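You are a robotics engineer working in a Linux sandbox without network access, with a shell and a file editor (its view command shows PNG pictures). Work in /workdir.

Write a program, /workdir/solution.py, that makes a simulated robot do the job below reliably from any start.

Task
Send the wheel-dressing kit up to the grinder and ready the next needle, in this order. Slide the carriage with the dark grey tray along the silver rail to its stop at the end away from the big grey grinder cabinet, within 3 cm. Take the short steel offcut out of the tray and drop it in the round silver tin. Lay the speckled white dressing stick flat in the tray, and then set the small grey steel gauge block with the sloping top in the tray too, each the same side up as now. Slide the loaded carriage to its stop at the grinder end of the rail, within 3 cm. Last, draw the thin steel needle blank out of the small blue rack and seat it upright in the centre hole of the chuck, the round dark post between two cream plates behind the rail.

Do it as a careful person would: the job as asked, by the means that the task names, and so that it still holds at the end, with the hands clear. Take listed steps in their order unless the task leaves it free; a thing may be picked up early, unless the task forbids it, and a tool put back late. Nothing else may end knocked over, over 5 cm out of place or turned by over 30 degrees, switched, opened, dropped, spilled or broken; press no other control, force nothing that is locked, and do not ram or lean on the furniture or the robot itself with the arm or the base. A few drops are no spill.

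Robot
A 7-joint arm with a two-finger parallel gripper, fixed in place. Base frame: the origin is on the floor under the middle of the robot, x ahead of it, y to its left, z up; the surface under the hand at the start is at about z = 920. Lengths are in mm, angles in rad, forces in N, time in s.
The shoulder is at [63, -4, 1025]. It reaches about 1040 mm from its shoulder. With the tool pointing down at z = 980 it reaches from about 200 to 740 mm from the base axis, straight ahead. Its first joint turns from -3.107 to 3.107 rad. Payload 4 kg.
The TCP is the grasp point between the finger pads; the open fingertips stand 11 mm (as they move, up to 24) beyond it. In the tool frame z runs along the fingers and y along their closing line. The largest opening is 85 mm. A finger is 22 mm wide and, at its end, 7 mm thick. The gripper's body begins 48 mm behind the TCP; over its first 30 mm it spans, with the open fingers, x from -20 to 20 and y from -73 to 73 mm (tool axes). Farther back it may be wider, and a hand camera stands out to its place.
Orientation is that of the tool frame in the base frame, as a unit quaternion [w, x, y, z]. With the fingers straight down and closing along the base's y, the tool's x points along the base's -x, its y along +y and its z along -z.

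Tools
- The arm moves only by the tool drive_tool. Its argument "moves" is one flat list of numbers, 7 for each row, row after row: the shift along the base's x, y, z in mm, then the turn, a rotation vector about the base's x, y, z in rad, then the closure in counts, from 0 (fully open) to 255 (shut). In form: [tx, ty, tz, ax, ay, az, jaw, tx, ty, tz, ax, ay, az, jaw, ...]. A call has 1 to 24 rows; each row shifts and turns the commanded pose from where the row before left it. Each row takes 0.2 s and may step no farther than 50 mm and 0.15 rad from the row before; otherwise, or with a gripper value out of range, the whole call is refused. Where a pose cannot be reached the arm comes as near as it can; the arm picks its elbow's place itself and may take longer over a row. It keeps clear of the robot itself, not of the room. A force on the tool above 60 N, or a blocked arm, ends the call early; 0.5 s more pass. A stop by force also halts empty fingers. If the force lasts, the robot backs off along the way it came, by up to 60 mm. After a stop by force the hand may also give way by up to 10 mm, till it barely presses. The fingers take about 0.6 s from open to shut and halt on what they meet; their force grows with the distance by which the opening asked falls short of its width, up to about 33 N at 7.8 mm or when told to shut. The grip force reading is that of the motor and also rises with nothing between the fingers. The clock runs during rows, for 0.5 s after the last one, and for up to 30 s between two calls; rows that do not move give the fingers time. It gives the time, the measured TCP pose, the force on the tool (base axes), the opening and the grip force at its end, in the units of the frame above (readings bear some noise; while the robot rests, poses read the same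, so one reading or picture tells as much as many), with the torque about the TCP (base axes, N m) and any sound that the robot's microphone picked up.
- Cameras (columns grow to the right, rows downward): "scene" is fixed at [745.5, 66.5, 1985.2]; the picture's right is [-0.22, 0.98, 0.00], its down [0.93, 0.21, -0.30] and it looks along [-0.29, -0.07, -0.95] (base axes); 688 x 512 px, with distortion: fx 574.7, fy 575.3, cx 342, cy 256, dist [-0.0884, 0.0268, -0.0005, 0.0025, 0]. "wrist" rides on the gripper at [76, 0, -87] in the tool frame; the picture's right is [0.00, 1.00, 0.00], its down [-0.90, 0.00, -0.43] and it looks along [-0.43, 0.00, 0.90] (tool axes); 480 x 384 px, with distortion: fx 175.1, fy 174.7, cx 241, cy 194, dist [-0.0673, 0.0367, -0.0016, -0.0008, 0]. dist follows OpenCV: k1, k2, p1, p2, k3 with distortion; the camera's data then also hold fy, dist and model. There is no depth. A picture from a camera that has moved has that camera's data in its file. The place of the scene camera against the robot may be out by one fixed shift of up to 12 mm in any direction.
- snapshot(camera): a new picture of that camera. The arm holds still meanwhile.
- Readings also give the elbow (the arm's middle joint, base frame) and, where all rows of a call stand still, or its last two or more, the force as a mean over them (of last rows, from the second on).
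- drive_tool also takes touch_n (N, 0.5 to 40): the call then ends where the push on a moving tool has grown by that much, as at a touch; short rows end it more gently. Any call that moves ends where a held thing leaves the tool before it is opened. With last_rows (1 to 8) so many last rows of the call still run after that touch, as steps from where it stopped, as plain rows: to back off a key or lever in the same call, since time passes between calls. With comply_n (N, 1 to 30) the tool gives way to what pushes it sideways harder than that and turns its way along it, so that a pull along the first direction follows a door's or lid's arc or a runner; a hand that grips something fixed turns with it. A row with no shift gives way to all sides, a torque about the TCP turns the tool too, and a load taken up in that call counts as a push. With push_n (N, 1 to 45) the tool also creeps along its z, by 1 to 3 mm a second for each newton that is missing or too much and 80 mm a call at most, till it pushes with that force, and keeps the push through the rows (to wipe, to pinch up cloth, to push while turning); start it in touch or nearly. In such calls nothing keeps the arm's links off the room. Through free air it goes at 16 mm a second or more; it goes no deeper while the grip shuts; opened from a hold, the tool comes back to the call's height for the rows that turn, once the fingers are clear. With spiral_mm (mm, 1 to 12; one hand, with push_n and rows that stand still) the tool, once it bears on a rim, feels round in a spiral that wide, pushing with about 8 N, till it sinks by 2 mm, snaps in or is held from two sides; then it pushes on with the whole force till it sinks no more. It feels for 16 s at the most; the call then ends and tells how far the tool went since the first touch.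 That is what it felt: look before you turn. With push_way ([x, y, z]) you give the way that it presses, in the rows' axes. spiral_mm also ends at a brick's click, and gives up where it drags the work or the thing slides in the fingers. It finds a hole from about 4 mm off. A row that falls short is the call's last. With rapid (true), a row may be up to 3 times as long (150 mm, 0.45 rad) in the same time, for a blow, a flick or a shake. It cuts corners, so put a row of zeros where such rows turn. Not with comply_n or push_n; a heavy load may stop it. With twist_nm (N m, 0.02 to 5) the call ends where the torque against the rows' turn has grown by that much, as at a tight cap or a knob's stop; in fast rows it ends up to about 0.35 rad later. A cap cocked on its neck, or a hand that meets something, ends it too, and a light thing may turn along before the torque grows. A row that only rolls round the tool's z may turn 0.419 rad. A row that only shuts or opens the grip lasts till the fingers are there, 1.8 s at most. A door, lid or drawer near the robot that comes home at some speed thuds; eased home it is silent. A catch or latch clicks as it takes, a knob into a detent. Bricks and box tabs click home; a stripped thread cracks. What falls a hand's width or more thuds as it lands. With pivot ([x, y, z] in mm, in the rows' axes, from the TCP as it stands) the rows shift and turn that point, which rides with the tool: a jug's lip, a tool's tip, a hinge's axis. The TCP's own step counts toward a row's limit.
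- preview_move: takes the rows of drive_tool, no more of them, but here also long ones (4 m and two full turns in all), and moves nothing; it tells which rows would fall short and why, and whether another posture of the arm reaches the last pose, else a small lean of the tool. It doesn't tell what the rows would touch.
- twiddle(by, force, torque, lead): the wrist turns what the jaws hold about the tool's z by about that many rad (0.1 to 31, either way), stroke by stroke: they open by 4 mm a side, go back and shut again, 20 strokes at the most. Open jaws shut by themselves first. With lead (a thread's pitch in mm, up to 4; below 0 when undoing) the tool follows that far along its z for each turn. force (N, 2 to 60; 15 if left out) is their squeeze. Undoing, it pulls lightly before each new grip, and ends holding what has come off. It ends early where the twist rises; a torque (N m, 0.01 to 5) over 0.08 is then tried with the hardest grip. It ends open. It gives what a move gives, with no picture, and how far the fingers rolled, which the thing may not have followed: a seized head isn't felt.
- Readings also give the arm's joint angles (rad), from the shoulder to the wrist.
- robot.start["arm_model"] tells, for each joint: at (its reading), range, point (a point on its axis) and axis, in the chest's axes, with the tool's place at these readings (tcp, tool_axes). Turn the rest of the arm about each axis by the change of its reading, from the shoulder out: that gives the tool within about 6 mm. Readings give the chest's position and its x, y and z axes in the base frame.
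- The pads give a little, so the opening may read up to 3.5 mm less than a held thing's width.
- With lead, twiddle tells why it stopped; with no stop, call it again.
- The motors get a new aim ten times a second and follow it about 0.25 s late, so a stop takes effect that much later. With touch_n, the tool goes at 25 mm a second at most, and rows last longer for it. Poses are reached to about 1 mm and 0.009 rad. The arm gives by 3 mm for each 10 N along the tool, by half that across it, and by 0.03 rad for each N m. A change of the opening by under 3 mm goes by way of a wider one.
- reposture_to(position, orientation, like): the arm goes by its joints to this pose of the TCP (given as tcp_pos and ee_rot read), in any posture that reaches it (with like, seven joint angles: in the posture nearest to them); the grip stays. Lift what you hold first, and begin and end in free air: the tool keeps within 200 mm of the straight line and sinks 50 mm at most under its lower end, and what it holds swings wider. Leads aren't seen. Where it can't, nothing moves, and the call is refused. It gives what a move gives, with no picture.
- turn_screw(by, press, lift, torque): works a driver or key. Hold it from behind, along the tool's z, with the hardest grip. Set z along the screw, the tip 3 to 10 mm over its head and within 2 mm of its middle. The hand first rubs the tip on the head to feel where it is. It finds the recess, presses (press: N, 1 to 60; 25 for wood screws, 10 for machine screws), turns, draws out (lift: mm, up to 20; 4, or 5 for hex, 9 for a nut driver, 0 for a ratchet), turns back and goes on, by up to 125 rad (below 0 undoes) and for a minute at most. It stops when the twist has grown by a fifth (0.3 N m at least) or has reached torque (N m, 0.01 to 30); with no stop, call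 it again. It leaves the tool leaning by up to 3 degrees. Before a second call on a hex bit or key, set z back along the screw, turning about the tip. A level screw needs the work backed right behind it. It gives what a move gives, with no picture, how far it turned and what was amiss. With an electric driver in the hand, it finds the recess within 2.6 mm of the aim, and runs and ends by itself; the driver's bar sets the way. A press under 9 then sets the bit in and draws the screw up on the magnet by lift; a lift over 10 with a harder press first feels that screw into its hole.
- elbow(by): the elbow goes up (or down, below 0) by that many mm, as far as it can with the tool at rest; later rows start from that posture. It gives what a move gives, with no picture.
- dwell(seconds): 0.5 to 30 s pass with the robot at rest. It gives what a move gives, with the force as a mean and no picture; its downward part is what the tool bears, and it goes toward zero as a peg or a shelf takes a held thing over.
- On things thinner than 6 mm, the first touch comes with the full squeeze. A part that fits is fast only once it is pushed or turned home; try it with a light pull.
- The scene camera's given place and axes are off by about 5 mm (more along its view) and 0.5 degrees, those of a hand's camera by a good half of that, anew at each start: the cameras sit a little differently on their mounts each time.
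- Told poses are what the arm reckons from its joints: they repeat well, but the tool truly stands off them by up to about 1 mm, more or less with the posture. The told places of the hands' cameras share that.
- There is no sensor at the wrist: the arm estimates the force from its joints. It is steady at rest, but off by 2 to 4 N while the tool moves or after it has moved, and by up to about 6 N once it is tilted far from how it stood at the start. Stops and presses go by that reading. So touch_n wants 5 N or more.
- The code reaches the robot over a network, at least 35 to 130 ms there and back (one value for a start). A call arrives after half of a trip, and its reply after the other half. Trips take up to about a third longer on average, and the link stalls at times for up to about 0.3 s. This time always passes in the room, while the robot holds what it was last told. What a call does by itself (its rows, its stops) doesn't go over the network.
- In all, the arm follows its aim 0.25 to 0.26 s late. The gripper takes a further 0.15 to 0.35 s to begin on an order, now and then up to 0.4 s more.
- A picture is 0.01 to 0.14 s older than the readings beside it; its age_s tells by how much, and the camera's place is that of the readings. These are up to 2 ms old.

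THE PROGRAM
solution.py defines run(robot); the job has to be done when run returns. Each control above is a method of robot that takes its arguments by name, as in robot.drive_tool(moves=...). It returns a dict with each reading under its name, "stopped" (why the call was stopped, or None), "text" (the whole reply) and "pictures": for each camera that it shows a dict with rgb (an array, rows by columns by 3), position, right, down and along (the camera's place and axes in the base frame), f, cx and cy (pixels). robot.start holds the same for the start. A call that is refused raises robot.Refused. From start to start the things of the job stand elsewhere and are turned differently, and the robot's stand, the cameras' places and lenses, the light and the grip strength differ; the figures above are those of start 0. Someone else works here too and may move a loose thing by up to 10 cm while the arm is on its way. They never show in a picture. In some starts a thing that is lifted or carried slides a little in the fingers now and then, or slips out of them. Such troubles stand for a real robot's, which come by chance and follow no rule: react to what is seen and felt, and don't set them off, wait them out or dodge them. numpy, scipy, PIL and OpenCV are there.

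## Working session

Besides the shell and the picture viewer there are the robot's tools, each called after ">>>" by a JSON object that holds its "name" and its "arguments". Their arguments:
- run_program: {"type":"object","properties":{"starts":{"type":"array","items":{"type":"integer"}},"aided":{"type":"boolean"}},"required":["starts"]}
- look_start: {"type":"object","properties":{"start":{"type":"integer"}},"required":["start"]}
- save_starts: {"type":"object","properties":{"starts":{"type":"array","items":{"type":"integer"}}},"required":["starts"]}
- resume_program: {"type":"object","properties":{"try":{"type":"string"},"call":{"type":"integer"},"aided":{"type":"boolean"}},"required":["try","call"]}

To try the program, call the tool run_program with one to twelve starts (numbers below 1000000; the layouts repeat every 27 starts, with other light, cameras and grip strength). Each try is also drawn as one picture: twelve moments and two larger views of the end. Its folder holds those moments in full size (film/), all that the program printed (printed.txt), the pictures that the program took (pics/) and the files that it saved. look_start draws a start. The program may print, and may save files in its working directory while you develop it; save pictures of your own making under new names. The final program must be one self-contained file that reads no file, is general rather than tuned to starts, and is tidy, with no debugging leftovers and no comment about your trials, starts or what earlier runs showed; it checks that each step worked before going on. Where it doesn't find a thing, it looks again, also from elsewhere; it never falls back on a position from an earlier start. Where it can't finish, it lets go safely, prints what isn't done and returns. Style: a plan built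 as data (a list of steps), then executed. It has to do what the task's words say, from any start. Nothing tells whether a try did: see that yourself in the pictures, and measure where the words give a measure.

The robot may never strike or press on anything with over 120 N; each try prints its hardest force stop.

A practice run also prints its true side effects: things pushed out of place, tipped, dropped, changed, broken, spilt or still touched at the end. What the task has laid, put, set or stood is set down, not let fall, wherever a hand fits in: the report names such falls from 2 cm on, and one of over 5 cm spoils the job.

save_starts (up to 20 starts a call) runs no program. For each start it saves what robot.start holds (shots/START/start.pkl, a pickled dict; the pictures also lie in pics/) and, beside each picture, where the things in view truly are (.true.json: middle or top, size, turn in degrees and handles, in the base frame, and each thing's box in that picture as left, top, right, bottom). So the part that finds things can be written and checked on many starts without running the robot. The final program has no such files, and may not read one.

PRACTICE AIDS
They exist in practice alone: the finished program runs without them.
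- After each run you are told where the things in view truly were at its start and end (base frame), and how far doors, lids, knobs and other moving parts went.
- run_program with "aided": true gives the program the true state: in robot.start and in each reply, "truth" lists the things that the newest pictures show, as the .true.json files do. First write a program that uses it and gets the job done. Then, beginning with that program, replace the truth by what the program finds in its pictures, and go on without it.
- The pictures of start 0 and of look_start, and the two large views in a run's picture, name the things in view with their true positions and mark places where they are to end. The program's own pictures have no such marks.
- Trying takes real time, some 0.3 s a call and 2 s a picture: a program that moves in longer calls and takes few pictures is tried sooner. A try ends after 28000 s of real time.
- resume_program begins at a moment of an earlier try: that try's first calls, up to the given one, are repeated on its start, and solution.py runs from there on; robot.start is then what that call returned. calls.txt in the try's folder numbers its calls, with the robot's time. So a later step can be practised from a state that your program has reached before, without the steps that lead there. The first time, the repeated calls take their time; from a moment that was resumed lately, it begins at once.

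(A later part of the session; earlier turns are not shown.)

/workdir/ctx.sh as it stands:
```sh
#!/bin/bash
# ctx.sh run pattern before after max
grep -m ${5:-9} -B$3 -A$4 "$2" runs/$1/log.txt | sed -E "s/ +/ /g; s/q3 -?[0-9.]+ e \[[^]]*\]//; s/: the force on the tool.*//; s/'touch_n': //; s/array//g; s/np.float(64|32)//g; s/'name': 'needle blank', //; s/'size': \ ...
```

>>> {"name": "run_program", "arguments": {"starts": [43,44,45,48,49,50,51,52], "aided": true}}

```text
start 43: the program ran to its end; ended at 336 s after 167 calls; force stops 0; side effects: none; picture: runs/021_start43/film.png
truly, at the start (base frame, mm): shuttle carriage middle [583.0, -100.0, 978.0], slid to 250.0 (shut 0.0, open 600.0); steel offcut middle [580.0, -120.0, 986.0], turned 0.0 degrees; scrap tin middle [342.0, -146.0, 945.0], turned 21.0 degrees; white dressing stick middle [374.0, 254.0, 932.0], turned -13.0 degrees; shuttle tray top [581.0, -100.0, 984.0], turned -90.0 degrees; angle gauge block middle [312.0, 425.0, 932.0], turned 171.0 degrees; needle blank middle [366.0, 61.0, 986.0], turned -90.0 degrees; index chuck bore top [685.0, 167.0, 1000.0], turned -90.0 degrees; blue needle rack middle [400.0, 63.0, 942.0], turned 0.0 degrees; needle pallet middle [710.0, -21.0, 1176.0], turned -91.0 degrees; needle pallet middle [711.0, -22.0, 1196.0], turned -90.0 degrees; needle pallet middle [711.0, -23.0, 1155.0], turned -90.0 degrees; needle pallet middle [710.0, -22.0, 1135.0], turned -90.0 degrees; needle pallet middle [711.0, -21.0, 1114.0], turned -91.0 degrees; needle pallet middle [710.0, -23.0, 1094.0], turned -90.0 degrees; needle pallet middle [711.0, -22.0, 1073.0], turned -90.0 degrees
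truly, at the end (base frame, mm): shuttle carriage middle [583.0, 250.0, 978.0], slid to 600.0 (shut 0.0, open 600.0); steel offcut middle [478.0, 47.0, 923.0], turned -170.0 degrees; scrap tin middle [342.0, -146.0, 945.0], turned 21.0 degrees; white dressing stick middle [562.0, 274.0, 996.0], turned -90.0 degrees; shuttle tray top [581.0, 250.0, 984.0], turned -90.0 degrees; angle gauge block middle [591.0, 171.0, 996.0], turned 90.0 degrees; needle blank middle [366.0, 61.0, 986.0], turned -90.0 degrees; index chuck bore top [685.0, 167.0, 1000.0], turned -90.0 degrees; blue needle rack middle [400.0, 63.0, 942.0], turned 0.0 degrees; index chuck middle [685.0, 167.0, 1006.0], turned to 0.0 degrees (shut 0.0, open 240.0); needle pallet middle [710.0, -21.0, 1176.0], turned -91.0 degrees; needle pallet middle [710.0, -22.0, 1135.0], turned -90.0 degrees; needle pallet middle [711.0, -23.0, 1155.0], turned -90.0 degrees; needle pallet middle [711.0, -22.0, 1196.0], turned -90.0 degrees; needle pallet middle [711.0, -21.0, 1114.0], turned -91.0 degrees; needle pallet middle [710.0, -23.0, 1094.0], turned -90.0 degrees
truly, parts that move: shuttle carriage slides from 0 (shut) to 600 (open) mm: 250 at the start, 250 to 600 on the way, 600 at the end; index chuck turns from 0 (shut) to 240 (open) degrees: 0 at the start, 0 to 0 on the way, 0 at the end; white index wheel turns from 0 (shut) to 240 (open) degrees: 0 at the start, 0 to 0 on the way, 0 at the end; speed switch turns from 0 (shut) to 90 (open) degrees: 0 at the start, 0 to 0 on the way, 0 at the end; mode switch turns from 0 (shut) to 90 (open) degrees: 0 at the start, 0 to 0 on the way, 0 at the end; start button slides from 0 (shut) to 4 (open) mm: -0 at the start, -0 to -0 on the way, -0 at the end; coolant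 switch turns from 0 (shut) to 90 (open) degrees: 0 at the start, 0 to 0 on the way, 0 at the end; stop button slides from 0 (shut) to 4 (open) mm: -0 at the start, -0 to -0 on the way, -0 at the end
DROP offcut [ 409.3  -41.1 1083.7]
drop the offcut in the tin: the offcut slipped out of the fingers
drop the offcut in the tin: the fingers did not close on the offcut
drop the offcut in the tin: the fingers did not close on the offcut
FAILED drop the offcut in the tin
DROP dressing stick [471.3 273.7 997.6]
lay the dressing stick in the tray: the dressing stick slipped out of the fingers
DROP gauge block [ 481.3  171.9 1049.3]
set the gauge block in the tray: the gauge block slipped out of the fingers

start 44: the program ran to its end; ended at 336 s after 161 calls; force stops 0; side effects: none; picture: runs/021_start44/film.png
truly, at the start (base frame, mm): shuttle carriage middle [583.0, -100.0, 978.0], slid to 250.0 (shut 0.0, open 600.0); steel offcut middle [580.0, -120.0, 986.0], turned 0.0 degrees; scrap tin middle [478.0, -133.0, 945.0], turned 24.0 degrees; white dressing stick middle [446.0, 448.0, 932.0], turned -77.0 degrees; shuttle tray top [581.0, -100.0, 984.0], turned -90.0 degrees; angle gauge block middle [459.0, 591.0, 932.0], turned 3.0 degrees; needle blank middle [406.0, 98.0, 986.0], turned -90.0 degrees; index chuck bore top [685.0, 167.0, 1000.0], turned -90.0 degrees; blue needle rack middle [440.0, 100.0, 942.0], turned 0.0 degrees; index chuck middle [685.0, 167.0, 1006.0], turned to 0.0 degrees (shut 0.0, open 240.0); white index wheel middle [654.0, 368.0, 975.0], turned to 0.0 degrees (shut 0.0, open 240.0); needle pallet middle [710.0, -21.0, 1176.0], turned -91.0 degrees; needle pallet middle [711.0, -22.0, 1196.0], turned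 -90.0 degrees; needle pallet middle [711.0, -23.0, 1155.0], turned -90.0 degrees; needle pallet middle [710.0, -22.0, 1135.0], turned -90.0 degrees; needle pallet middle [711.0, -21.0, 1114.0], turned -91.0 degrees
truly, at the end (base frame, mm): shuttle carriage middle [583.0, 250.0, 978.0], slid to 600.0 (shut 0.0, open 600.0); steel offcut middle [509.0, 80.0, 923.0], turned -177.0 degrees; scrap tin middle [478.0, -133.0, 945.0], turned 24.0 degrees; white dressing stick middle [562.0, 273.0, 996.0], turned -90.0 degrees; shuttle tray top [581.0, 250.0, 984.0], turned -90.0 degrees; angle gauge block middle [594.0, 166.0, 996.0], turned -90.0 degrees; needle blank middle [406.0, 98.0, 986.0], turned -90.0 degrees; index chuck bore top [685.0, 167.0, 1000.0], turned -90.0 degrees; blue needle rack middle [440.0, 100.0, 942.0], turned 0.0 degrees; index chuck middle [685.0, 167.0, 1006.0], turned to 0.0 degrees (shut 0.0, open 240.0); needle pallet middle [710.0, -21.0, 1176.0], turned -91.0 degrees; needle pallet middle [710.0, -22.0, 1135.0], turned -90.0 degrees; needle pallet middle [711.0, -23.0, 1155.0], turned -90.0 degrees; needle pallet middle [711.0, -22.0, 1196.0], turned -90.0 degrees; needle pallet middle [711.0, -21.0, 1114.0], turned -91.0 degrees; needle pallet middle [710.0, -23.0, 1094.0], turned -90.0 degrees
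truly, parts that move: shuttle carriage slides from 0 (shut) to 600 (open) mm: 250 at the start, 250 to 600 on the way, 600 at the end; index chuck turns from 0 (shut) to 240 (open) degrees: 0 at the start, 0 to 0 on the way, 0 at the end; white index wheel turns from 0 (shut) to 240 (open) degrees: 0 at the start, 0 to 0 on the way, 0 at the end; speed switch turns from 0 (shut) to 90 (open) degrees: 0 at the start, 0 to 0 on the way, 0 at the end; mode switch turns from 0 (shut) to 90 (open) degrees: 0 at the start, 0 to 0 on the way, 0 at the end; start button slides from 0 (shut) to 4 (open) mm: -0 at the start, -0 to -0 on the way, -0 at the end; coolant switch turns from 0 (shut) to 90 (open) degrees: 0 at the start, 0 to 0 on the way, 0 at the end
DROP offcut [ 496.1  -65.1 1041.3]
drop the offcut in the tin: the offcut slipped out of the fingers
drop the offcut in the tin: the fingers did not close on the offcut
drop the offcut in the tin: the fingers did not come down beside the offcut
FAILED drop the offcut in the tin
DROP dressing stick [ 482.2  273.8 1037.2]
lay the dressing stick in the tray: the dressing stick slipped out of the fingers
DROP gauge block [ 475.5  285.4 1050.8]
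set the gauge block in the tray: the gauge block slipped out of the fingers

start 45: the program ran to its end; ended at 349 s after 166 calls; force stops 0; side effects: gauge tipped; picture: runs/021_start45/film.png
truly, at the start (base frame, mm): shuttle carriage middle [583.0, -100.0, 978.0], slid to 250.0 (shut 0.0, open 600.0); steel offcut middle [580.0, -120.0, 986.0], turned 0.0 degrees; scrap tin middle [398.0, -315.0, 945.0], turned 50.0 degrees; white dressing stick middle [374.0, 405.0, 932.0], turned 62.0 degrees; shuttle tray top [581.0, -100.0, 984.0], turned -90.0 degrees; angle gauge block middle [467.0, 328.0, 932.0], turned -109.0 degrees; needle blank middle [366.0, 21.0, 986.0], turned -90.0 degrees; index chuck bore top [685.0, 167.0, 1000.0], turned -90.0 degrees; blue needle rack middle [400.0, 23.0, 942.0], turned 0.0 degrees; white index wheel middle [654.0, 368.0, 975.0], turned to 0.0 degrees (shut 0.0, open 240.0); index chuck middle [685.0, 167.0, 1006.0], turned to 0.0 degrees (shut 0.0, open 240.0); banded card pack middle [402.0, 645.0, 957.0], turned -90.0 degrees
truly, at the end (base frame, mm): shuttle carriage middle [583.0, 250.0, 978.0], slid to 600.0 (shut 0.0, open 600.0); steel offcut middle [457.0, 24.0, 923.0], turned -12.0 degrees; scrap tin middle [398.0, -315.0, 945.0], turned 50.0 degrees; white dressing stick middle [561.0, 274.0, 996.0], turned 90.0 degrees; shuttle tray top [581.0, 250.0, 984.0], turned -90.0 degrees; angle gauge block middle [591.0, 173.0, 991.0], turned 90.0 degrees; needle blank middle [368.0, 18.0, 986.0], turned -99.0 degrees; index chuck bore top [685.0, 167.0, 1000.0], turned -90.0 degrees; blue needle rack middle [401.0, 16.0, 942.0], turned -8.0 degrees; index chuck middle [685.0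, 167.0, 1006.0], turned to 0.0 degrees (shut 0.0, open 240.0); needle pallet middle [710.0, -21.0, 1176.0], turned -91.0 degrees; needle pallet middle [710.0, -22.0, 1135.0], turned -90.0 degrees; needle pallet middle [711.0, -23.0, 1155.0], turned -90.0 degrees; needle pallet middle [711.0, -22.0, 1196.0], turned -90.0 degrees; needle pallet middle [711.0, -21.0, 1114.0], turned -91.0 degrees; white index wheel middle [654.0, 368.0, 975.0], turned to 0.0 degrees (shut 0.0, open 240.0)
truly, parts that move: shuttle carriage slides from 0 (shut) to 600 (open) mm: 250 at the start, 250 to 600 on the way, 600 at the end; white index wheel turns from 0 (shut) to 240 (open) degrees: 0 at the start, 0 to 0 on the way, 0 at the end; index chuck turns from 0 (shut) to 240 (open) degrees: 0 at the start, 0 to 0 on the way, 0 at the end; speed switch turns from 0 (shut) to 90 (open) degrees: 0 at the start, 0 to 0 on the way, 0 at the end; mode switch turns from 0 (shut) to 90 (open) degrees: 0 at the start, 0 to 0 on the way, 0 at the end; start button slides from 0 (shut) to 4 (open) mm: -0 at the start, -0 to -0 on the way, -0 at the end; coolant switch turns from 0 (shut) to 90 (open) degrees: 0 at the start, 0 to 0 on the way, 0 at the end; lamp switch turns from 0 (shut) to 90 (open) degrees: 90 at the start, 90 to 90 on the way, 90 at the end
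DROP offcut [ 466.1 -109.4 1040.6]
drop the offcut in the tin: the offcut slipped out of the fingers
drop the offcut in the tin: the fingers did not close on the offcut
drop the offcut in the tin: the fingers did not close on the offcut
FAILED drop the offcut in the tin
DROP dressing stick [ 500.6  273.8 1037.7]
lay the dressing stick in the tray: the dressing stick slipped out of the fingers
DROP gauge block [ 568.2  173.2 1049. ]
set the gauge block in the tray: the gauge block slipped out of the fingers

start 48: the program ran to its end; ended at 371 s after 181 calls; force stops 0; side effects: none; picture: runs/021_start48/film.png
truly, at the start (base frame, mm): shuttle carriage middle [633.0, -150.0, 978.0], slid to 250.0 (shut 0.0, open 600.0); steel offcut middle [630.0, -170.0, 986.0], turned 0.0 degrees; scrap tin middle [519.0, -350.0, 945.0], turned -78.0 degrees; white dressing stick middle [334.0, 312.0, 932.0], turned -92.0 degrees; shuttle tray top [631.0, -150.0, 984.0], turned -90.0 degrees; angle gauge block middle [527.0, 413.0, 932.0], turned 7.0 degrees; needle blank middle [416.0, 18.0, 986.0], turned -90.0 degrees; index chuck bore top [735.0, 117.0, 1000.0], turned -90.0 degrees; blue needle rack middle [450.0, 20.0, 942.0], turned 0.0 degrees; needle pallet middle [761.0, -72.0, 1196.0], turned -90.0 degrees; needle pallet middle [760.0, -71.0, 1176.0], turned -91.0 degrees; needle pallet middle [760.0, -72.0, 1135.0], turned -90.0 degrees; needle pallet middle [761.0, -71.0, 1114.0], turned -91.0 degrees; needle pallet middle [760.0, -73.0, 1094.0], turned -90.0 degrees; needle pallet middle [761.0, -72.0, 1073.0], turned -90.0 degrees; needle pallet middle [760.0, -71.0, 1053.0], turned -91.0 degrees
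truly, at the end (base frame, mm): shuttle carriage middle [633.0, 200.0, 978.0], slid to 600.0 (shut 0.0, open 600.0); steel offcut middle [511.0, 26.0, 922.0], turned 149.0 degrees; scrap tin middle [519.0, -350.0, 945.0], turned -78.0 degrees; white dressing stick middle [611.0, 224.0, 996.0], turned -90.0 degrees; shuttle tray top [631.0, 200.0, 984.0], turned -90.0 degrees; angle gauge block middle [639.0, 123.0, 996.0], turned -90.0 degrees; needle blank middle [409.0, 18.0, 986.0], turned -93.0 degrees; index chuck bore top [735.0, 117.0, 1000.0], turned -90.0 degrees; blue needle rack middle [447.0, 18.0, 942.0], turned -3.0 degrees; index chuck middle [735.0, 117.0, 1006.0], turned to 0.0 degrees (shut 0.0, open 240.0); needle pallet middle [760.0, -71.0, 1176.0], turned -91.0 degrees; needle pallet middle [760.0, -72.0, 1135.0], turned -90.0 degrees; needle pallet middle [761.0, -72.0, 1196.0], turned -90.0 degrees; needle pallet middle [761.0, -71.0, 1114.0], turned -91.0 degrees; needle pallet middle [760.0, -73.0, 1094.0], turned -90.0 degrees; white index wheel middle [704.0, 318.0, 975.0], turned to 0.0 degrees (shut 0.0, open 240.0)
truly, parts that move: shuttle carriage slides from 0 (shut) to 600 (open) mm: 250 at the start, 250 to 600 on the way, 600 at the end; index chuck turns from 0 (shut) to 240 (open) degrees: 0 at the start, 0 to 0 on the way, 0 at the end; speed switch turns from 0 (shut) to 90 (open) degrees: 0 at the start, 0 to 0 on the way, 0 at the end; white index wheel turns from 0 (shut) to 240 (open) degrees: 0 at the start, 0 to 0 on the way, 0 at the end; mode switch turns from 0 (shut) to 90 (open) degrees: 0 at the start, 0 to 0 on the way, 0 at the end; start button slides from 0 (shut) to 4 (open) mm: -0 at the start, -0 to -0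 on the way, -0 at the end; stop button slides from 0 (shut) to 4 (open) mm: -0 at the start, -0 to -0 on the way, -0 at the end; coolant switch turns from 0 (shut) to 90 (open) degrees: 0 at the start, 0 to 0 on the way, 0 at the end
DROP offcut [ 554.4 -180.5 1040.8]
drop the offcut in the tin: the offcut slipped out of the fingers
drop the offcut in the tin: the fingers did not close on the offcut
drop the offcut in the tin: the fingers did not close on the offcut
FAILED drop the offcut in the tin
DROP dressing stick [ 530.4  224.2 1038.2]
lay the dressing stick in the tray: the dressing stick slipped out of the fingers
DROP gauge block [ 529.3  150.7 1039.7]
set the gauge block in the tray: the gauge block slipped out of the fingers
set the gauge block in the tray: the gauge block slipped out of the fingers

start 49: the program ran to its end; ended at 381 s after 175 calls; force stops 0; side effects: gauge was dropped, not set down; angle gauge block was let fall 9 cm into its place; picture: runs/021_start49/film.png
truly, at the start (base frame, mm): shuttle carriage middle [583.0, -100.0, 978.0], slid to 250.0 (shut 0.0, open 600.0); steel offcut middle [580.0, -120.0, 986.0], turned 0.0 degrees; scrap tin middle [420.0, -308.0, 945.0], turned -153.0 degrees; white dressing stick middle [400.0, 75.0, 932.0], turned 177.0 degrees; shuttle tray top [581.0, -100.0, 984.0], turned -90.0 degrees; angle gauge block middle [325.0, 139.0, 932.0], turned -32.0 degrees; needle blank middle [366.0, 18.0, 986.0], turned -90.0 degrees; index chuck bore top [685.0, 167.0, 1000.0], turned -90.0 degrees; start button middle [163.0, -378.0, 1220.0], slid to -0.0 (shut 0.0, open 4.0); speed switch middle [165.0, -373.0, 1100.0], turned to 0.0 degrees (shut 0.0, open 90.0);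 stop button middle [88.0, -350.0, 1220.0], slid to -0.0 (shut 0.0, open 4.0); coolant switch middle [66.0, -336.0, 1100.0], turned to 0.0 degrees (shut 0.0, open 90.0); mode switch middle [165.0, -373.0, 1000.0], turned to 0.0 degrees (shut 0.0, open 90.0); blue needle rack middle [400.0, 20.0, 942.0], turned 0.0 degrees
truly, at the end (base frame, mm): shuttle carriage middle [583.0, 250.0, 978.0], slid to 600.0 (shut 0.0, open 600.0); steel offcut middle [469.0, 16.0, 922.0], turned 59.0 degrees; scrap tin middle [420.0, -308.0, 945.0], turned -153.0 degrees; white dressing stick middle [561.0, 273.0, 996.0], turned -90.0 degrees; shuttle tray top [581.0, 250.0, 984.0], turned -90.0 degrees; angle gauge block middle [474.0, 180.0, 932.0], turned -101.0 degrees; needle blank middle [359.0, 18.0, 986.0], turned -90.0 degrees; index chuck bore top [685.0, 167.0, 1000.0], turned -90.0 degrees; blue needle rack middle [397.0, 20.0, 942.0], turned 0.0 degrees; index chuck middle [685.0, 167.0, 1006.0], turned to 0.0 degrees (shut 0.0, open 240.0); needle pallet middle [710.0, -21.0, 1176.0], turned -90.0 degrees; needle pallet middle [711.0, -22.0, 1196.0], turned -90.0 degrees; needle pallet middle [711.0, -21.0, 1114.0], turned -91.0 degrees; white index wheel middle [654.0, 368.0, 975.0], turned to 0.0 degrees (shut 0.0, open 240.0)
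truly, parts that move: shuttle carriage slides from 0 (shut) to 600 (open) mm: 250 at the start, 250 to 600 on the way, 600 at the end; start button slides from 0 (shut) to 4 (open) mm: -0 at the start, -0 to -0 on the way, -0 at the end; speed switch turns from 0 (shut) to 90 (open) degrees: 0 at the start, 0 to 0 on the way, 0 at the end; stop button slides from 0 (shut) to 4 (open) mm: -0 at the start, -0 to -0 on the way, -0 at the end; coolant switch turns from 0 (shut) to 90 (open) degrees: 0 at the start, 0 to 0 on the way, 0 at the end; mode switch turns from 0 (shut) to 90 (open) degrees: 0 at the start, 0 to 0 on the way, 0 at the end; index chuck turns from 0 (shut) to 240 (open) degrees: 0 at the start, 0 to 0 on the way, 0 at the end; white index wheel turns from 0 (shut) to 240 (open) degrees: 0 at the start, 0 to 0 on the way, 0 at the end
DROP offcut [ 475.2 -119.7 1040.8]
drop the offcut in the tin: the offcut slipped out of the fingers
drop the offcut in the tin: the fingers did not close on the offcut
drop the offcut in the tin: the fingers did not close on the offcut
FAILED drop the offcut in the tin
DROP dressing stick [ 403.9  145.3 1010. ]
lay the dressing stick in the tray: the dressing stick slipped out of the fingers
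DROP gauge block [ 547.3  171.5 1048.6]
set the gauge block in the tray: the gauge block slipped out of the fingers
set the gauge block in the tray: the gauge block slipped out of the fingers
set the gauge block in the tray: the gauge block slipped out of the fingers
FAILED set the gauge block in the tray

start 50: the program ran to its end; ended at 400 s after 189 calls; force stops 0; side effects: none; picture: runs/021_start50/film.png
truly, at the start (base frame, mm): shuttle carriage middle [633.0, -100.0, 978.0], slid to 250.0 (shut 0.0, open 600.0); steel offcut middle [630.0, -120.0, 986.0], turned 0.0 degrees; scrap tin middle [538.0, 16.0, 945.0], turned -83.0 degrees; white dressing stick middle [404.0, 300.0, 932.0], turned 65.0 degrees; shuttle tray top [631.0, -100.0, 984.0], turned -90.0 degrees; angle gauge block middle [392.0, 428.0, 932.0], turned 95.0 degrees; needle blank middle [416.0, 136.0, 986.0], turned -90.0 degrees; index chuck bore top [735.0, 167.0, 1000.0], turned -90.0 degrees; speed switch middle [215.0, -373.0, 1100.0], turned to 0.0 degrees (shut 0.0, open 90.0); mode switch middle [215.0, -373.0, 1000.0], turned to 0.0 degrees (shut 0.0, open 90.0); sponge middle [722.0, -262.0, 936.0]; needle pallet middle [760.0, -21.0, 1176.0], turned -91.0 degrees; needle pallet middle [761.0, -22.0, 1196.0], turned -90.0 degrees; needle pallet middle [761.0, -23.0, 1155.0], turned -90.0 degrees; needle pallet middle [760.0, -22.0, 1135.0], turned -90.0 degrees; needle pallet middle [761.0, -21.0, 1114.0], turned -91.0 degrees
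truly, at the end (base frame, mm): shuttle carriage middle [633.0, 250.0, 978.0], slid to 600.0 (shut 0.0, open 600.0); steel offcut middle [571.0, 282.0, 922.0], turned 166.0 degrees; scrap tin middle [538.0, 16.0, 945.0], turned -83.0 degrees; white dressing stick middle [614.0, 273.0, 996.0], turned 90.0 degrees; shuttle tray top [631.0, 250.0, 984.0], turned -90.0 degrees; angle gauge block middle [639.0, 173.0, 996.0], turned 90.0 degrees; needle blank middle [416.0, 136.0, 986.0], turned -90.0 degrees; index chuck bore top [735.0, 167.0, 1000.0], turned -90.0 degrees; blue needle rack middle [450.0, 138.0, 942.0], turned 0.0 degrees; index chuck middle [735.0, 167.0, 1006.0], turned to 0.0 degrees (shut 0.0, open 240.0); needle pallet middle [760.0, -21.0, 1176.0], turned -91.0 degrees; needle pallet middle [760.0, -22.0, 1135.0], turned -90.0 degrees; needle pallet middle [761.0, -23.0, 1155.0], turned -90.0 degrees; needle pallet middle [761.0, -22.0, 1196.0], turned -90.0 degrees; needle pallet middle [761.0, -21.0, 1114.0], turned -91.0 degrees; white index wheel middle [704.0, 368.0, 975.0], turned to 0.0 degrees (shut 0.0, open 240.0)
truly, parts that move: shuttle carriage slides from 0 (shut) to 600 (open) mm: 250 at the start, 250 to 600 on the way, 600 at the end; speed switch turns from 0 (shut) to 90 (open) degrees: 0 at the start, 0 to 0 on the way, 0 at the end; mode switch turns from 0 (shut) to 90 (open) degrees: 0 at the start, 0 to 0 on the way, 0 at the end; index chuck turns from 0 (shut) to 240 (open) degrees: 0 at the start, 0 to 0 on the way, 0 at the end; white index wheel turns from 0 (shut) to 240 (open) degrees: 0 at the start, 0 to 0 on the way, 0 at the end
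DROP offcut [ 534.8  109.1 1040.9]
drop the offcut in the tin: the offcut slipped out of the fingers
drop the offcut in the tin: the fingers did not close on the offcut
drop the offcut in the tin: the fingers did not close on the offcut
FAILED drop the offcut in the tin
DROP dressing stick [ 550.9  275.  1037.8]
lay the dressing stick in the tray: the dressing stick slipped out of the fingers
DROP gauge block [ 554.4  172.6 1048.2]
set the gauge block in the tray: the gauge block slipped out of the fingers

start 51: the program ran to its end; ended at 328 s after 157 calls; force stops 0; side effects: none; picture: runs/021_start51/film.png
truly, at the start (base frame, mm): shuttle carriage middle [583.0, -150.0, 978.0], slid to 250.0 (shut 0.0, open 600.0); steel offcut middle [580.0, -170.0, 986.0], turned 0.0 degrees; scrap tin middle [452.0, -229.0, 945.0], turned -150.0 degrees; white dressing stick middle [353.0, 103.0, 932.0], turned 38.0 degrees; shuttle tray top [581.0, -150.0, 984.0], turned -90.0 degrees; angle gauge block middle [440.0, 411.0, 932.0], turned -108.0 degrees; needle blank middle [366.0, 8.0, 986.0], turned -90.0 degrees; index chuck bore top [685.0, 117.0, 1000.0], turned -90.0 degrees; speed switch middle [165.0, -423.0, 1100.0], turned to 0.0 degrees (shut 0.0, open 90.0); coolant switch middle [66.0, -386.0, 1100.0], turned to 0.0 degrees (shut 0.0, open 90.0); mode switch middle [165.0, -423.0, 1000.0], turned to 0.0 degrees (shut 0.0, open 90.0); blue needle rack middle [400.0, 10.0, 942.0], turned 0.0 degrees
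truly, at the end (base frame, mm): shuttle carriage middle [583.0, 200.0, 978.0], slid to 600.0 (shut 0.0, open 600.0); steel offcut middle [405.0, 212.0, 923.0], turned -29.0 degrees; scrap tin middle [452.0, -229.0, 945.0], turned -150.0 degrees; white dressing stick middle [561.0, 224.0, 996.0], turned 90.0 degrees; shuttle tray top [581.0, 200.0, 984.0], turned -90.0 degrees; angle gauge block middle [600.0, 115.0, 996.0], turned -90.0 degrees; needle blank middle [366.0, 8.0, 986.0], turned -90.0 degrees; index chuck bore top [685.0, 117.0, 1000.0], turned -90.0 degrees; blue needle rack middle [400.0, 10.0, 942.0], turned 0.0 degrees; index chuck middle [685.0, 117.0, 1006.0], turned to 0.0 degrees (shut 0.0, open 240.0); needle pallet middle [710.0, -71.0, 1176.0], turned -90.0 degrees; needle pallet middle [710.0, -72.0, 1135.0], turned -90.0 degrees; needle pallet middle [711.0, -73.0, 1155.0], turned -89.0 degrees; needle pallet middle [711.0, -72.0, 1196.0], turned -90.0 degrees; needle pallet middle [711.0, -71.0, 1114.0], turned -91.0 degrees; needle pallet middle [710.0, -73.0, 1094.0], turned -90.0 degrees
truly, parts that move: shuttle carriage slides from 0 (shut) to 600 (open) mm: 250 at the start, 250 to 600 on the way, 600 at the end; speed switch turns from 0 (shut) to 90 (open) degrees: 0 at the start, 0 to 0 on the way, 0 at the end; coolant switch turns from 0 (shut) to 90 (open) degrees: 0 at the start, 0 to 0 on the way, 0 at the end; mode switch turns from 0 (shut) to 90 (open) degrees: 0 at the start, 0 to 0 on the way, 0 at the end; index chuck turns from 0 (shut) to 240 (open) degrees: 0 at the start, 0 to 0 on the way, 0 at the end; white index wheel turns from 0 (shut) to 240 (open) degrees: 0 at the start, 0 to 0 on the way, 0 at the end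; start button slides from 0 (shut) to 4 (open) mm: -0 at the start, -0 to -0 on the way, -0 at the end
DROP offcut [ 501.5  -68.6 1041.5]
drop the offcut in the tin: the offcut slipped out of the fingers
drop the offcut in the tin: the fingers did not close on the offcut
drop the offcut in the tin: the fingers did not close on the offcut
FAILED drop the offcut in the tin
DROP dressing stick [ 478.8  223.7 1038.4]
lay the dressing stick in the tray: the dressing stick slipped out of the fingers
DROP gauge block [ 478.1  122.3 1049.4]
set the gauge block in the tray: the gauge block slipped out of the fingers

start 52: the program ran to its end; ended at 315 s after 147 calls; force stops 0; side effects: none; picture: runs/021_start52/film.png
truly, at the start (base frame, mm): shuttle carriage middle [633.0, -100.0, 978.0], slid to 250.0 (shut 0.0, open 600.0); steel offcut middle [630.0, -120.0, 986.0], turned 0.0 degrees; scrap tin middle [530.0, -178.0, 945.0], turned -176.0 degrees; white dressing stick middle [487.0, 285.0, 932.0], turned -26.0 degrees; shuttle tray top [631.0, -100.0, 984.0], turned -90.0 degrees; angle gauge block middle [376.0, 236.0, 932.0], turned 156.0 degrees; needle blank middle [416.0, 162.0, 986.0], turned -90.0 degrees; index chuck bore top [735.0, 167.0, 1000.0], turned -90.0 degrees; blue needle rack middle [450.0, 164.0, 942.0], turned 0.0 degrees; index chuck middle [735.0, 167.0, 1006.0], turned to 0.0 degrees (shut 0.0, open 240.0); needle pallet middle [760.0, -21.0, 1176.0], turned -91.0 degrees; needle pallet middle [761.0, -22.0, 1196.0], turned -90.0 degrees; needle pallet middle [761.0, -23.0, 1155.0], turned -90.0 degrees; white index wheel middle [704.0, 368.0, 975.0], turned to 0.0 degrees (shut 0.0, open 240.0); needle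 pallet middle [760.0, -22.0, 1135.0], turned -90.0 degrees; needle pallet middle [761.0, -21.0, 1114.0], turned -91.0 degrees
truly, at the end (base frame, mm): shuttle carriage middle [633.0, 250.0, 978.0], slid to 600.0 (shut 0.0, open 600.0); steel offcut middle [531.0, -176.0, 927.0], turned -6.0 degrees; scrap tin middle [530.0, -178.0, 945.0], turned -176.0 degrees; white dressing stick middle [614.0, 274.0, 996.0], turned -90.0 degrees; shuttle tray top [631.0, 250.0, 984.0], turned -90.0 degrees; angle gauge block middle [643.0, 174.0, 996.0], turned 90.0 degrees; needle blank middle [416.0, 162.0, 986.0], turned -90.0 degrees; index chuck bore top [735.0, 167.0, 1000.0], turned -90.0 degrees; blue needle rack middle [450.0, 164.0, 942.0], turned 0.0 degrees; index chuck middle [735.0, 167.0, 1006.0], turned to 0.0 degrees (shut 0.0, open 240.0); needle pallet middle [760.0, -21.0, 1176.0], turned -91.0 degrees; needle pallet middle [760.0, -22.0, 1135.0], turned -90.0 degrees; needle pallet middle [761.0, -23.0, 1155.0], turned -90.0 degrees; needle pallet middle [761.0, -22.0, 1196.0], turned -90.0 degrees; needle pallet middle [761.0, -21.0, 1114.0], turned -91.0 degrees; white index wheel middle [704.0, 368.0, 975.0], turned to 0.0 degrees (shut 0.0, open 240.0)
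truly, parts that move: shuttle carriage slides from 0 (shut) to 600 (open) mm: 250 at the start, 250 to 600 on the way, 600 at the end; index chuck turns from 0 (shut) to 240 (open) degrees: 0 at the start, 0 to 0 on the way, 0 at the end; white index wheel turns from 0 (shut) to 240 (open) degrees: 0 at the start, 0 to 0 on the way, 0 at the end; speed switch turns from 0 (shut) to 90 (open) degrees: 0 at the start, 0 to 0 on the way, 0 at the end; mode switch turns from 0 (shut) to 90 (open) degrees: 0 at the start, 0 to 0 on the way, 0 at the end
DROP offcut [ 547.3 -105.  1039.3]
drop the offcut in the tin: the offcut slipped out of the fingers
DROP dressing stick [ 529.6  275.7 1038.4]
lay the dressing stick in the tray: the dressing stick slipped out of the fingers
DROP gauge block [ 584.8  197.4 1048.2]
set the gauge block in the tray: the gauge block slipped out of the fingers
```

```bash
cd /workdir && for r in 51 43 50; do echo == $r; ./ctx.sh 021_start$r "did not close" 16 0 2 | grep -v "saw [rtdgc]" | cut -c1-200; done
```

```text
== 51
 saw offcut [477. 94.8 920. ] 96 0.8 err [-3. 0.8]
57 drive 9 [-152.4 -79.9 55.1] 223 [427.6, 49.3, 1104.9] F [0.4, -0.3, -0.4] w 10.8  
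58 drive 3 [ 0.2 0.1 -54.9] 223 [428.1, 49.2, 1049.6] F [-0.1, 0.8, -0.1] w 10.8  
59 snap wrist
 saw offcut [478.8 94.2 920. ] 91 0.74 err [-1.2 0.2]
 grasp [472.82 86.85 947.66] z [ 0.09 0.12 -0.99] y [ 0.78 -0.63 0. ] 41.53034437018775 [ 7.27 -6.13 27.66] gap 13.6
60 drive 3 [0. 0. 0.] 131 [428.1, 49.2, 1049.9] F [-0.3, 0.9, -0.5] w 42.0  
61 drive 6 [ 44.7 37.6 -57.2] 131 [472.5, 87.1, 992.7] F [-0.3, -0.2, 0.0] w 42.0  
62 snap wrist
 saw offcut [477.5 95.2 920. ] 87 0.73 err [-2.5 1.2]
63 drive 9 [ 0. 0. -41.3] 131 {8.0} [472.2, 86.9, 950.9] F [0.1, -1.0, 1.2] w 42.0  
64 drive 16 [ 0. 0. -15.5] 131 {6} [472.8, 86.6, 943.5] F [0.0, -1.0, 1.5] w 42.0  stopped in row 12
65 drive 6 [ 0. 0. -6.] 131 {6} [472.9, 86.4, 943.5] F [0.2, -1.0, 0.9] w 42.0  stopped in row 5
66 drive 1 [0. 0. 2.3] 131 [472.9, 86.4, 945.7] F [0.2, -0.9, 0.0] w 42.0  
67 drive 4 [0. 0. 0.] 255 [473.4, 87.2, 949.4] F [-0.8, -1.7, 5.9] w 0.0  
## drop the offcut in the tin: the fingers did not close on the offcut
--
80 drive 12 [ 53.2 329. 19.9] 223 [467.9, 25.3, 1105.3] F [-0.2, -0.9, 0.4] w 10.8  
81 drive 2 [ 0.3 -0.9 -10.3] 223 [468.8, 24.4, 1095.2] F [0.2, -0.5, -0.2] w 10.8  
82 snap wrist
 saw offcut [482.7 98.8 920. ] 58 0.79 err [-1.3 1.8]
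 grasp [474.02 84.77 947.66] z [ 0.08 0.13 -0.99] y [ 0.85 -0.52 0. ] 23.0 [-16.51 0. 27.66] gap 13.2
83 drive 3 [0. 0. 0.] 185 [468.8, 24.4, 1095.2] F [0.0, -0.3, -0.1] w 22.8  
84 drive 5 [ 5.2 60.4 -102.5] 185 [473.5, 84.5, 992.2] F [0.4, 0.1, 0.6] w 22.8  
85 snap wrist
 saw offcut [482.1 98.3 920. ] 63 0.8 err [-1.9 1.3]
86 drive 8 [ 0. 0. -39.1] 185 {8.0} [474.2, 84.3, 952.6] F [1.3, -0.3, 0.7] w 22.8  
87 drive 16 [ 0. 0. -15.5] 185 {6} [473.9, 84.8, 945.4] F [0.8, -0.5, 0.6] w 22.8  stopped in row 13
88 drive 6 [ 0. 0. -6.] 185 {6} [473.9, 84.7, 945.4] F [0.6, -1.0, 0.7] w 22.8  stopped in row 5
89 drive 1 [0. 0. 0.7] 185 [473.8, 84.7, 945.5] F [0.7, -0.9, 0.4] w 22.8  
90 drive 4 [0. 0. 0.] 255 [473.8, 84.7, 946.4] F [0.7, -0.5, -0.1] w 0.0  
## drop the offcut in the tin: the fingers did not close on the offcut
== 43
62 snap wrist
 saw offcut [469.4 45.1 920. ] 100 0.81 err [0.4 0.1]
 grasp [473.46 21.93 947.66] z [-0.03 0.15 -0.99] y [-0.98 -0.17 0. ] 23.0 [23.51 0. 27.66] gap 8.2
63 drive 3 [0. 0. 0.] 185 [450.2, -23.3, 1050.3] F [-0.2, 0.2, 0.6] w 22.8  
64 drive 24 [22.2 43.2 54.7] 185 [473.9, 21.0, 1104.2] F [-0.9, 0.5, 0.6] w 22.8  
65 drive 2 [1.1 2.1 0. ] 185 [474.8, 23.1, 1104.6] F [0.9, 1.0, 1.1] w 22.8  
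66 drive 4 [ -1.3 -1.2 -111.9] 185 [473.3, 20.9, 992.3] F [-0.3, -0.2, 0.4] w 22.8  
67 elbow 1 [0 0 0] 0 {'by': 300} [473.4, 21.2, 992.5] F [0.2, 0.2, 1.1] w 22.8  
68 snap wrist
 saw offcut [472.4 45.1 920. ] 100 0.81 err [3.4 0.1]
69 drive 8 [ 0. 0. -39.4] 185 {8.0} [473.4, 22.1, 953.1] F [-0.4, 0.2, 1.2] w 22.8  
70 drive 17 [ 0. 0. -16.] 185 {6} [473.4, 21.9, 945.8] F [0.3, 0.0, 1.6] w 22.8  stopped in row 12
71 drive 6 [ 0. 0. -6.] 185 {6} [473.6, 21.9, 945.8] F [-0.2, 0.0, 1.0] w 22.8  stopped in row 4
72 drive 1 [0. 0. 0.7] 185 [473.5, 21.9, 945.8] F [0.2, 0.2, 0.8] w 22.8  
73 drive 4 [0. 0. 0.] 255 [473.9, 21.7, 948.3] F [-1.1, -0.2, 5.6] w 0.0  
## drop the offcut in the tin: the fingers did not close on the offcut
--
87 drive 3 [ 0.1 -1.8 -54.7] 223 [436.4, 107.5, 1049.8] F [0.2, 0.6, 0.5] w 10.8  
88 snap wrist
 saw offcut [476.9 43.4 920. ] 95 0.59 err [ 0.9 -2.6]
 grasp [478.77 22.18 948.7 ] z [-0.04 0.43 -0.9 ] y [1. 0.09 0. ] 15.0 [21.3 -0. 28.7] gap 10.4
89 drive 3 [0. 0. 0.] 208 [436.4, 107.5, 1049.7] F [-0.2, 0.3, 0.4] w 16.1  
90 drive 18 [ 28.9 -58.2 55.3] 208 [465.7, 48.8, 1105.5] F [-0.5, 1.8, 1.5] w 16.1  
91 drive 8 [ 13.1 -26.6 -0.5] 208 [478.3, 21.6, 1105.1] F [-1.8, -1.2, 2.3] w 16.1  
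92 drive 4 [ 0.5 0.6 -111.4] 208 [478.2, 22.4, 993.1] F [-0.9, -2.0, 3.2] w 16.1  
93 snap wrist
 saw offcut [474.7 46.6 920. ] 97 0.57 err [-1.3 0.6]
94 drive 8 [ 0. 0. -38.7] 208 {8.0} [478.5, 22.9, 955.3] F [-2.0, -0.2, 2.5] w 16.1  
95 drive 17 [ 0. 0. -16.9] 208 {6} [478.8, 22.5, 946.9] F [-1.8, -1.2, 3.3] w 16.1  stopped in row 12
96 drive 6 [ 0. 0. -6.] 208 {6} [478.8, 22.4, 946.9] F [-0.9, -1.2, 2.0] w 16.1  stopped in row 4
97 drive 1 [0. 0. 0.6] 208 [478.8, 22.6, 946.9] F [-0.6, -0.8, 1.9] w 16.1  
98 drive 4 [0. 0. 0.] 255 [479.2, 22.0, 949.0] F [-0.1, -1.4, 5.3] w 0.0  
## drop the offcut in the tin: the fingers did not close on the offcut
== 50
76 drive 7 [-44.3 16.6 114.5] 105 [500.3, 298.0, 1105.8] F [0.6, -0.1, 0.5] w 50.0  
77 drive 3 [ 0.1 -0.5 -55.8] 105 [500.9, 297.2, 1050.1] F [-0.2, -1.4, -0.2] w 50.0  
78 snap wrist
 saw offcut [567.3 271.7 920. ] 70 0.57 err [-1.7 -0.3]
 grasp [545.38 279.51 946.11] z [ 0.14 -0.05 -0.99] y [-0.33 -0.94 0. ] 50.0 [ 0. 9.27 26.11] gap 1.9
79 drive 6 [ 44.5 -17.7 54.9] 105 [544.9, 279.6, 1104.7] F [-0.6, -1.1, -1.0] w 50.0  
80 drive 4 [ 0.5 -0.1 -113.6] 105 [545.8, 279.1, 990.7] F [-0.1, -1.4, 0.4] w 50.0  
81 snap wrist
 saw offcut NOTHING
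82 drive 9 [ 0. 0. -40.5] 105 {8.0} [545.8, 279.4, 950.6] F [-0.7, -0.8, 1.5] w 50.0  
83 drive 17 [ 0. 0. -16.4] 105 {6} [545.9, 279.7, 942.6] F [-0.2, -1.4, 2.0] w 50.0  stopped in row 12
84 drive 6 [ 0. 0. -6.] 105 {6} [545.8, 279.9, 942.6] F [-0.4, -1.1, 0.3] w 50.0  stopped in row 5
85 drive 1 [0. 0. 2.] 105 [545.5, 280.0, 943.9] F [0.0, -2.1, 0.1] w 50.0  
86 drive 14 [13.2 -4.7 0. ] 105 {6} [549.6, 277.9, 944.4] F [-3.1, -1.6, 1.1] w 49.7  stopped in row 10
87 drive 4 [0. 0. 0.] 255 [550.1, 278.6, 945.3] F [-1.1, 0.3, 1.4] w 0.0  
## drop the offcut in the tin: the fingers did not close on the offcut
--
108 drive 3 [ -0.2 -0.5 -54.4] 105 [501.0, 297.0, 1050.1] F [-1.1, -0.6, -1.0] w 50.0  
109 snap wrist
 saw offcut [568.6 272.8 920. ] 77 0.58 err [-0.4 0.8]
 grasp [545.9 277.84 946.11] z [ 0.15 -0.03 -0.99] y [-0.22 -0.98 0. ] 58.0 [ 0. 9.27 26.11] gap 4.8
110 drive 3 [0. 0. 0.] 81 [501.1, 296.9, 1050.3] F [-0.5, 0.3, -0.9] w 58.0  
111 drive 6 [ 44.8 -19.1 54.7] 81 [546.3, 278.0, 1105.4] F [-0.4, 0.2, -0.5] w 58.0  
112 drive 4 [ -0.4 -0.2 -114.3] 81 [545.9, 277.6, 990.7] F [-0.5, -0.6, -0.8] w 58.0  
113 snap wrist
 saw offcut NOTHING
114 drive 9 [ 0. 0. -41.9] 81 {8.0} [546.0, 277.8, 948.5] F [0.8, -0.5, 1.2] w 58.0  
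115 drive 16 [ 0. 0. -15.7] 81 {6} [545.5, 277.9, 940.7] F [-0.4, 0.3, 1.0] w 58.0  stopped in row 14
116 drive 6 [ 0. 0. -6.] 81 {6} [545.5, 278.0, 940.7] F [-0.5, -0.8, 0.7] w 58.0  stopped in row 5
117 drive 1 [0. 0. 3.4] 81 [546.1, 277.0, 943.9] F [-0.5, -0.4, 0.9] w 58.0  
118 drive 15 [13.7 -3. 0. ] 81 {6} [554.9, 275.5, 943.5] F [-0.5, -2.5, 1.0] w 58.0  stopped in row 14
119 drive 4 [0. 0. 0.] 255 [555.3, 275.7, 946.8] F [-0.3, -0.1, 5.2] w 0.0  
## drop the offcut in the tin: the fingers did not close on the offcut
```

```bash
cd /workdir && ./ctx.sh 021_start49 "DROP gauge" 8 75 1 | grep -v "saw [rtdc]" | cut -c1-210
```

```text
138 drive 3 [0. 0. 0.] 112 [332.6, 71.9, 1105.0] F [0.4, -1.9, -2.2] w 47.6  
139 drive 7 [ -7.6 68.4 -114.2] 112 [324.2, 140.6, 991.1] F [0.9, -0.3, 2.0] w 47.6  
140 snap wrist
 saw gauge block [325.6 140.1 920. ] 57 0.76 err [0.6 1.1]
141 drive 10 [ 0. 0. -45.3] 112 {8.0} [324.8, 140.2, 945.8] F [0.4, -0.5, 1.4] w 47.6  
142 drive 4 [0. 0. 0.] 255 [325.0, 140.1, 946.1] F [0.7, -0.7, 1.0] w 30.0  
143 drive 2 [ 0. 0. 20.] 255 [324.4, 139.9, 966.7] F [0.4, 0.5, -3.5] w 30.0  
144 drive 19 [222.5 31.5 82.3] 148 [547.3, 171.5, 1048.6] F [0.0, 1.0, -0.1] w 35.5  heard: thud
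## DROP gauge block [ 547.3 171.5 1048.6]
145 drive 4 [0. 0. 0.] 255 [547.0, 171.5, 1048.2] F [-2.0, -0.1, -0.1] w 0.0  
## set the gauge block in the tray: the gauge block slipped out of the fingers
146 drive 3 [0. 0. 0.] 223 [547.0, 171.5, 1048.2] F [-2.2, -0.5, 0.1] w 10.9  
147 drive 2 [ 0. 0. 45.] 223 [546.8, 171.6, 1093.7] F [0.3, -1.8, -1.6] w 10.9  
148 snap scene
 saw gauge block [588.6 478.6 962. ] 2 0.59 err [119.6 330.6]
149 drive 11 [-18.4 285.5 11.3] 223 [528.5, 457.1, 1104.1] F [0.2, -0.8, -0.6] w 10.9  
150 snap wrist
 saw gauge block [470.8 146.7 920. ] 159 0.76 err [ 1.8 -1.3]
151 drive 10 [-173.3 -289.3 0.9] 223 [355.2, 168.1, 1105.6] F [0.6, 1.3, -0.6] w 10.9  
152 snap wrist
 saw gauge block [470.1 147.6 920. ] 165 0.8 err [ 1.1 -0.4]
 grasp [470.09 147.6 945.8 ] z [ 0. 0. -1.] y [-0.25 -0.97 0. ] 48.0 [ 0. 0. 25.8] gap 21.0
153 drive 3 [0. 0. 0.] 112 [355.2, 168.2, 1105.6] F [1.2, -0.6, -1.3] w 48.0  
154 drive 6 [ 114.9 -20.6 -114.8] 112 [469.9, 146.9, 990.6] F [0.4, -1.8, -0.8] w 48.0  
155 snap wrist
 saw gauge block [470.7 147.4 920. ] 164 0.7 err [ 1.7 -0.6]
156 drive 9 [ 0. 0. -44.8] 112 {8.0} [470.1, 147.4, 945.3] F [1.8, -1.1, 0.3] w 48.0  
157 drive 4 [0. 0. 0.] 255 [470.1, 147.3, 945.7] F [1.6, -1.1, -0.1] w 30.0  
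158 drive 2 [ 0. 0. 20.] 255 [470.3, 147.4, 965.7] F [0.1, -2.1, -3.3] w 30.0  
159 drive 16 [120.6 24. 83.3] 255 [492.8, 171.3, 1049.1] F [1.2, -2.7, -1.3] w 0.0  stopped in row 12: the held thing left the tool; the command
## set the gauge block in the tray: the gauge block slipped out of the fingers
160 drive 3 [0. 0. 0.] 223 [491.9, 172.2, 1049.9] F [-0.7, -0.8, -1.9] w 10.9  
161 drive 2 [ 0. 0. 45.] 223 [492.2, 172.3, 1094.5] F [-0.3, -0.4, -2.3] w 10.9  
162 snap scene
 saw gauge block [588.6 478.6 962. ] 2 0.6 err [114.6 297.6]
163 drive 11 [ 35.2 287.3 10.5] 223 [527.6, 459.4, 1105.3] F [-1.1, -1.0, -1.0] w 10.9  
164 snap wrist
 saw gauge block [474.2 180.8 920. ] 163 0.8 err [ 0.2 -0.2]
165 drive 9 [-168.9 -259. -0.3] 223 [358.5, 199.5, 1105.2] F [-1.3, -2.0, -0.4] w 10.9  
166 snap wrist
 saw gauge block [474.6 180.5 920. ] 169 0.8 err [ 0.6 -0.5]
 grasp [474.6 180.5 945.8] z [ 0. 0. -1.] y [-0.18 -0.98 0. ] 48.0 [ 0. 0. 25.8] gap 18.5
167 drive 3 [0. 0. 0.] 112 [358.9, 200.4, 1105.1] F [-1.0, -1.6, -0.1] w 48.0  
168 drive 6 [ 115.7 -19.9 -114.3] 112 [474.3, 179.9, 990.9] F [1.9, -0.9, -0.3] w 48.0  
169 snap wrist
 saw gauge block [475.2 180.3 920. ] 170 0.68 err [ 1.2 -0.7]
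170 drive 10 [ 0. 0. -45.1] 112 {8.0} [474.1, 180.1, 945.5] F [1.1, -1.0, -1.6] w 48.0  
171 drive 4 [0. 0. 0.] 255 [474.1, 180.3, 945.9] F [1.3, 0.2, -1.8] w 30.0  
172 drive 2 [ 0. 0. 20.] 255 [474.7, 180.0, 965.1] F [0.4, -0.2, 0.3] w 0.0  
## set the gauge block in the tray: the gauge block slipped out of the fingers
## FAILED set the gauge block in the tray
173 drive 3 [0. 0. 0.] 223 [474.7, 180.0, 965.0] F [1.2, -1.5, 0.4] w 10.9  
174 drive 2 [ 0. 0. 45.] 223 [473.7, 179.8, 1010.2] F [0.0, -1.2, -1.4] w 10.9  
## Done: set the gauge block in the tray
175 drive 6 [-87.8 -12.4 149.8] 223 [385.5, 167.1, 1160.5] F [0.2, -0.3, -1.2] w 10.9  
## Done: take the hand away
cpu 91.18308899 wall 431.1173903942108 rail (([685.89, 167.36, 0. ]), -0.00019903608423289953) 82.0 [-0.5 -1.57 0.61 -0. 0. 0.01]
```

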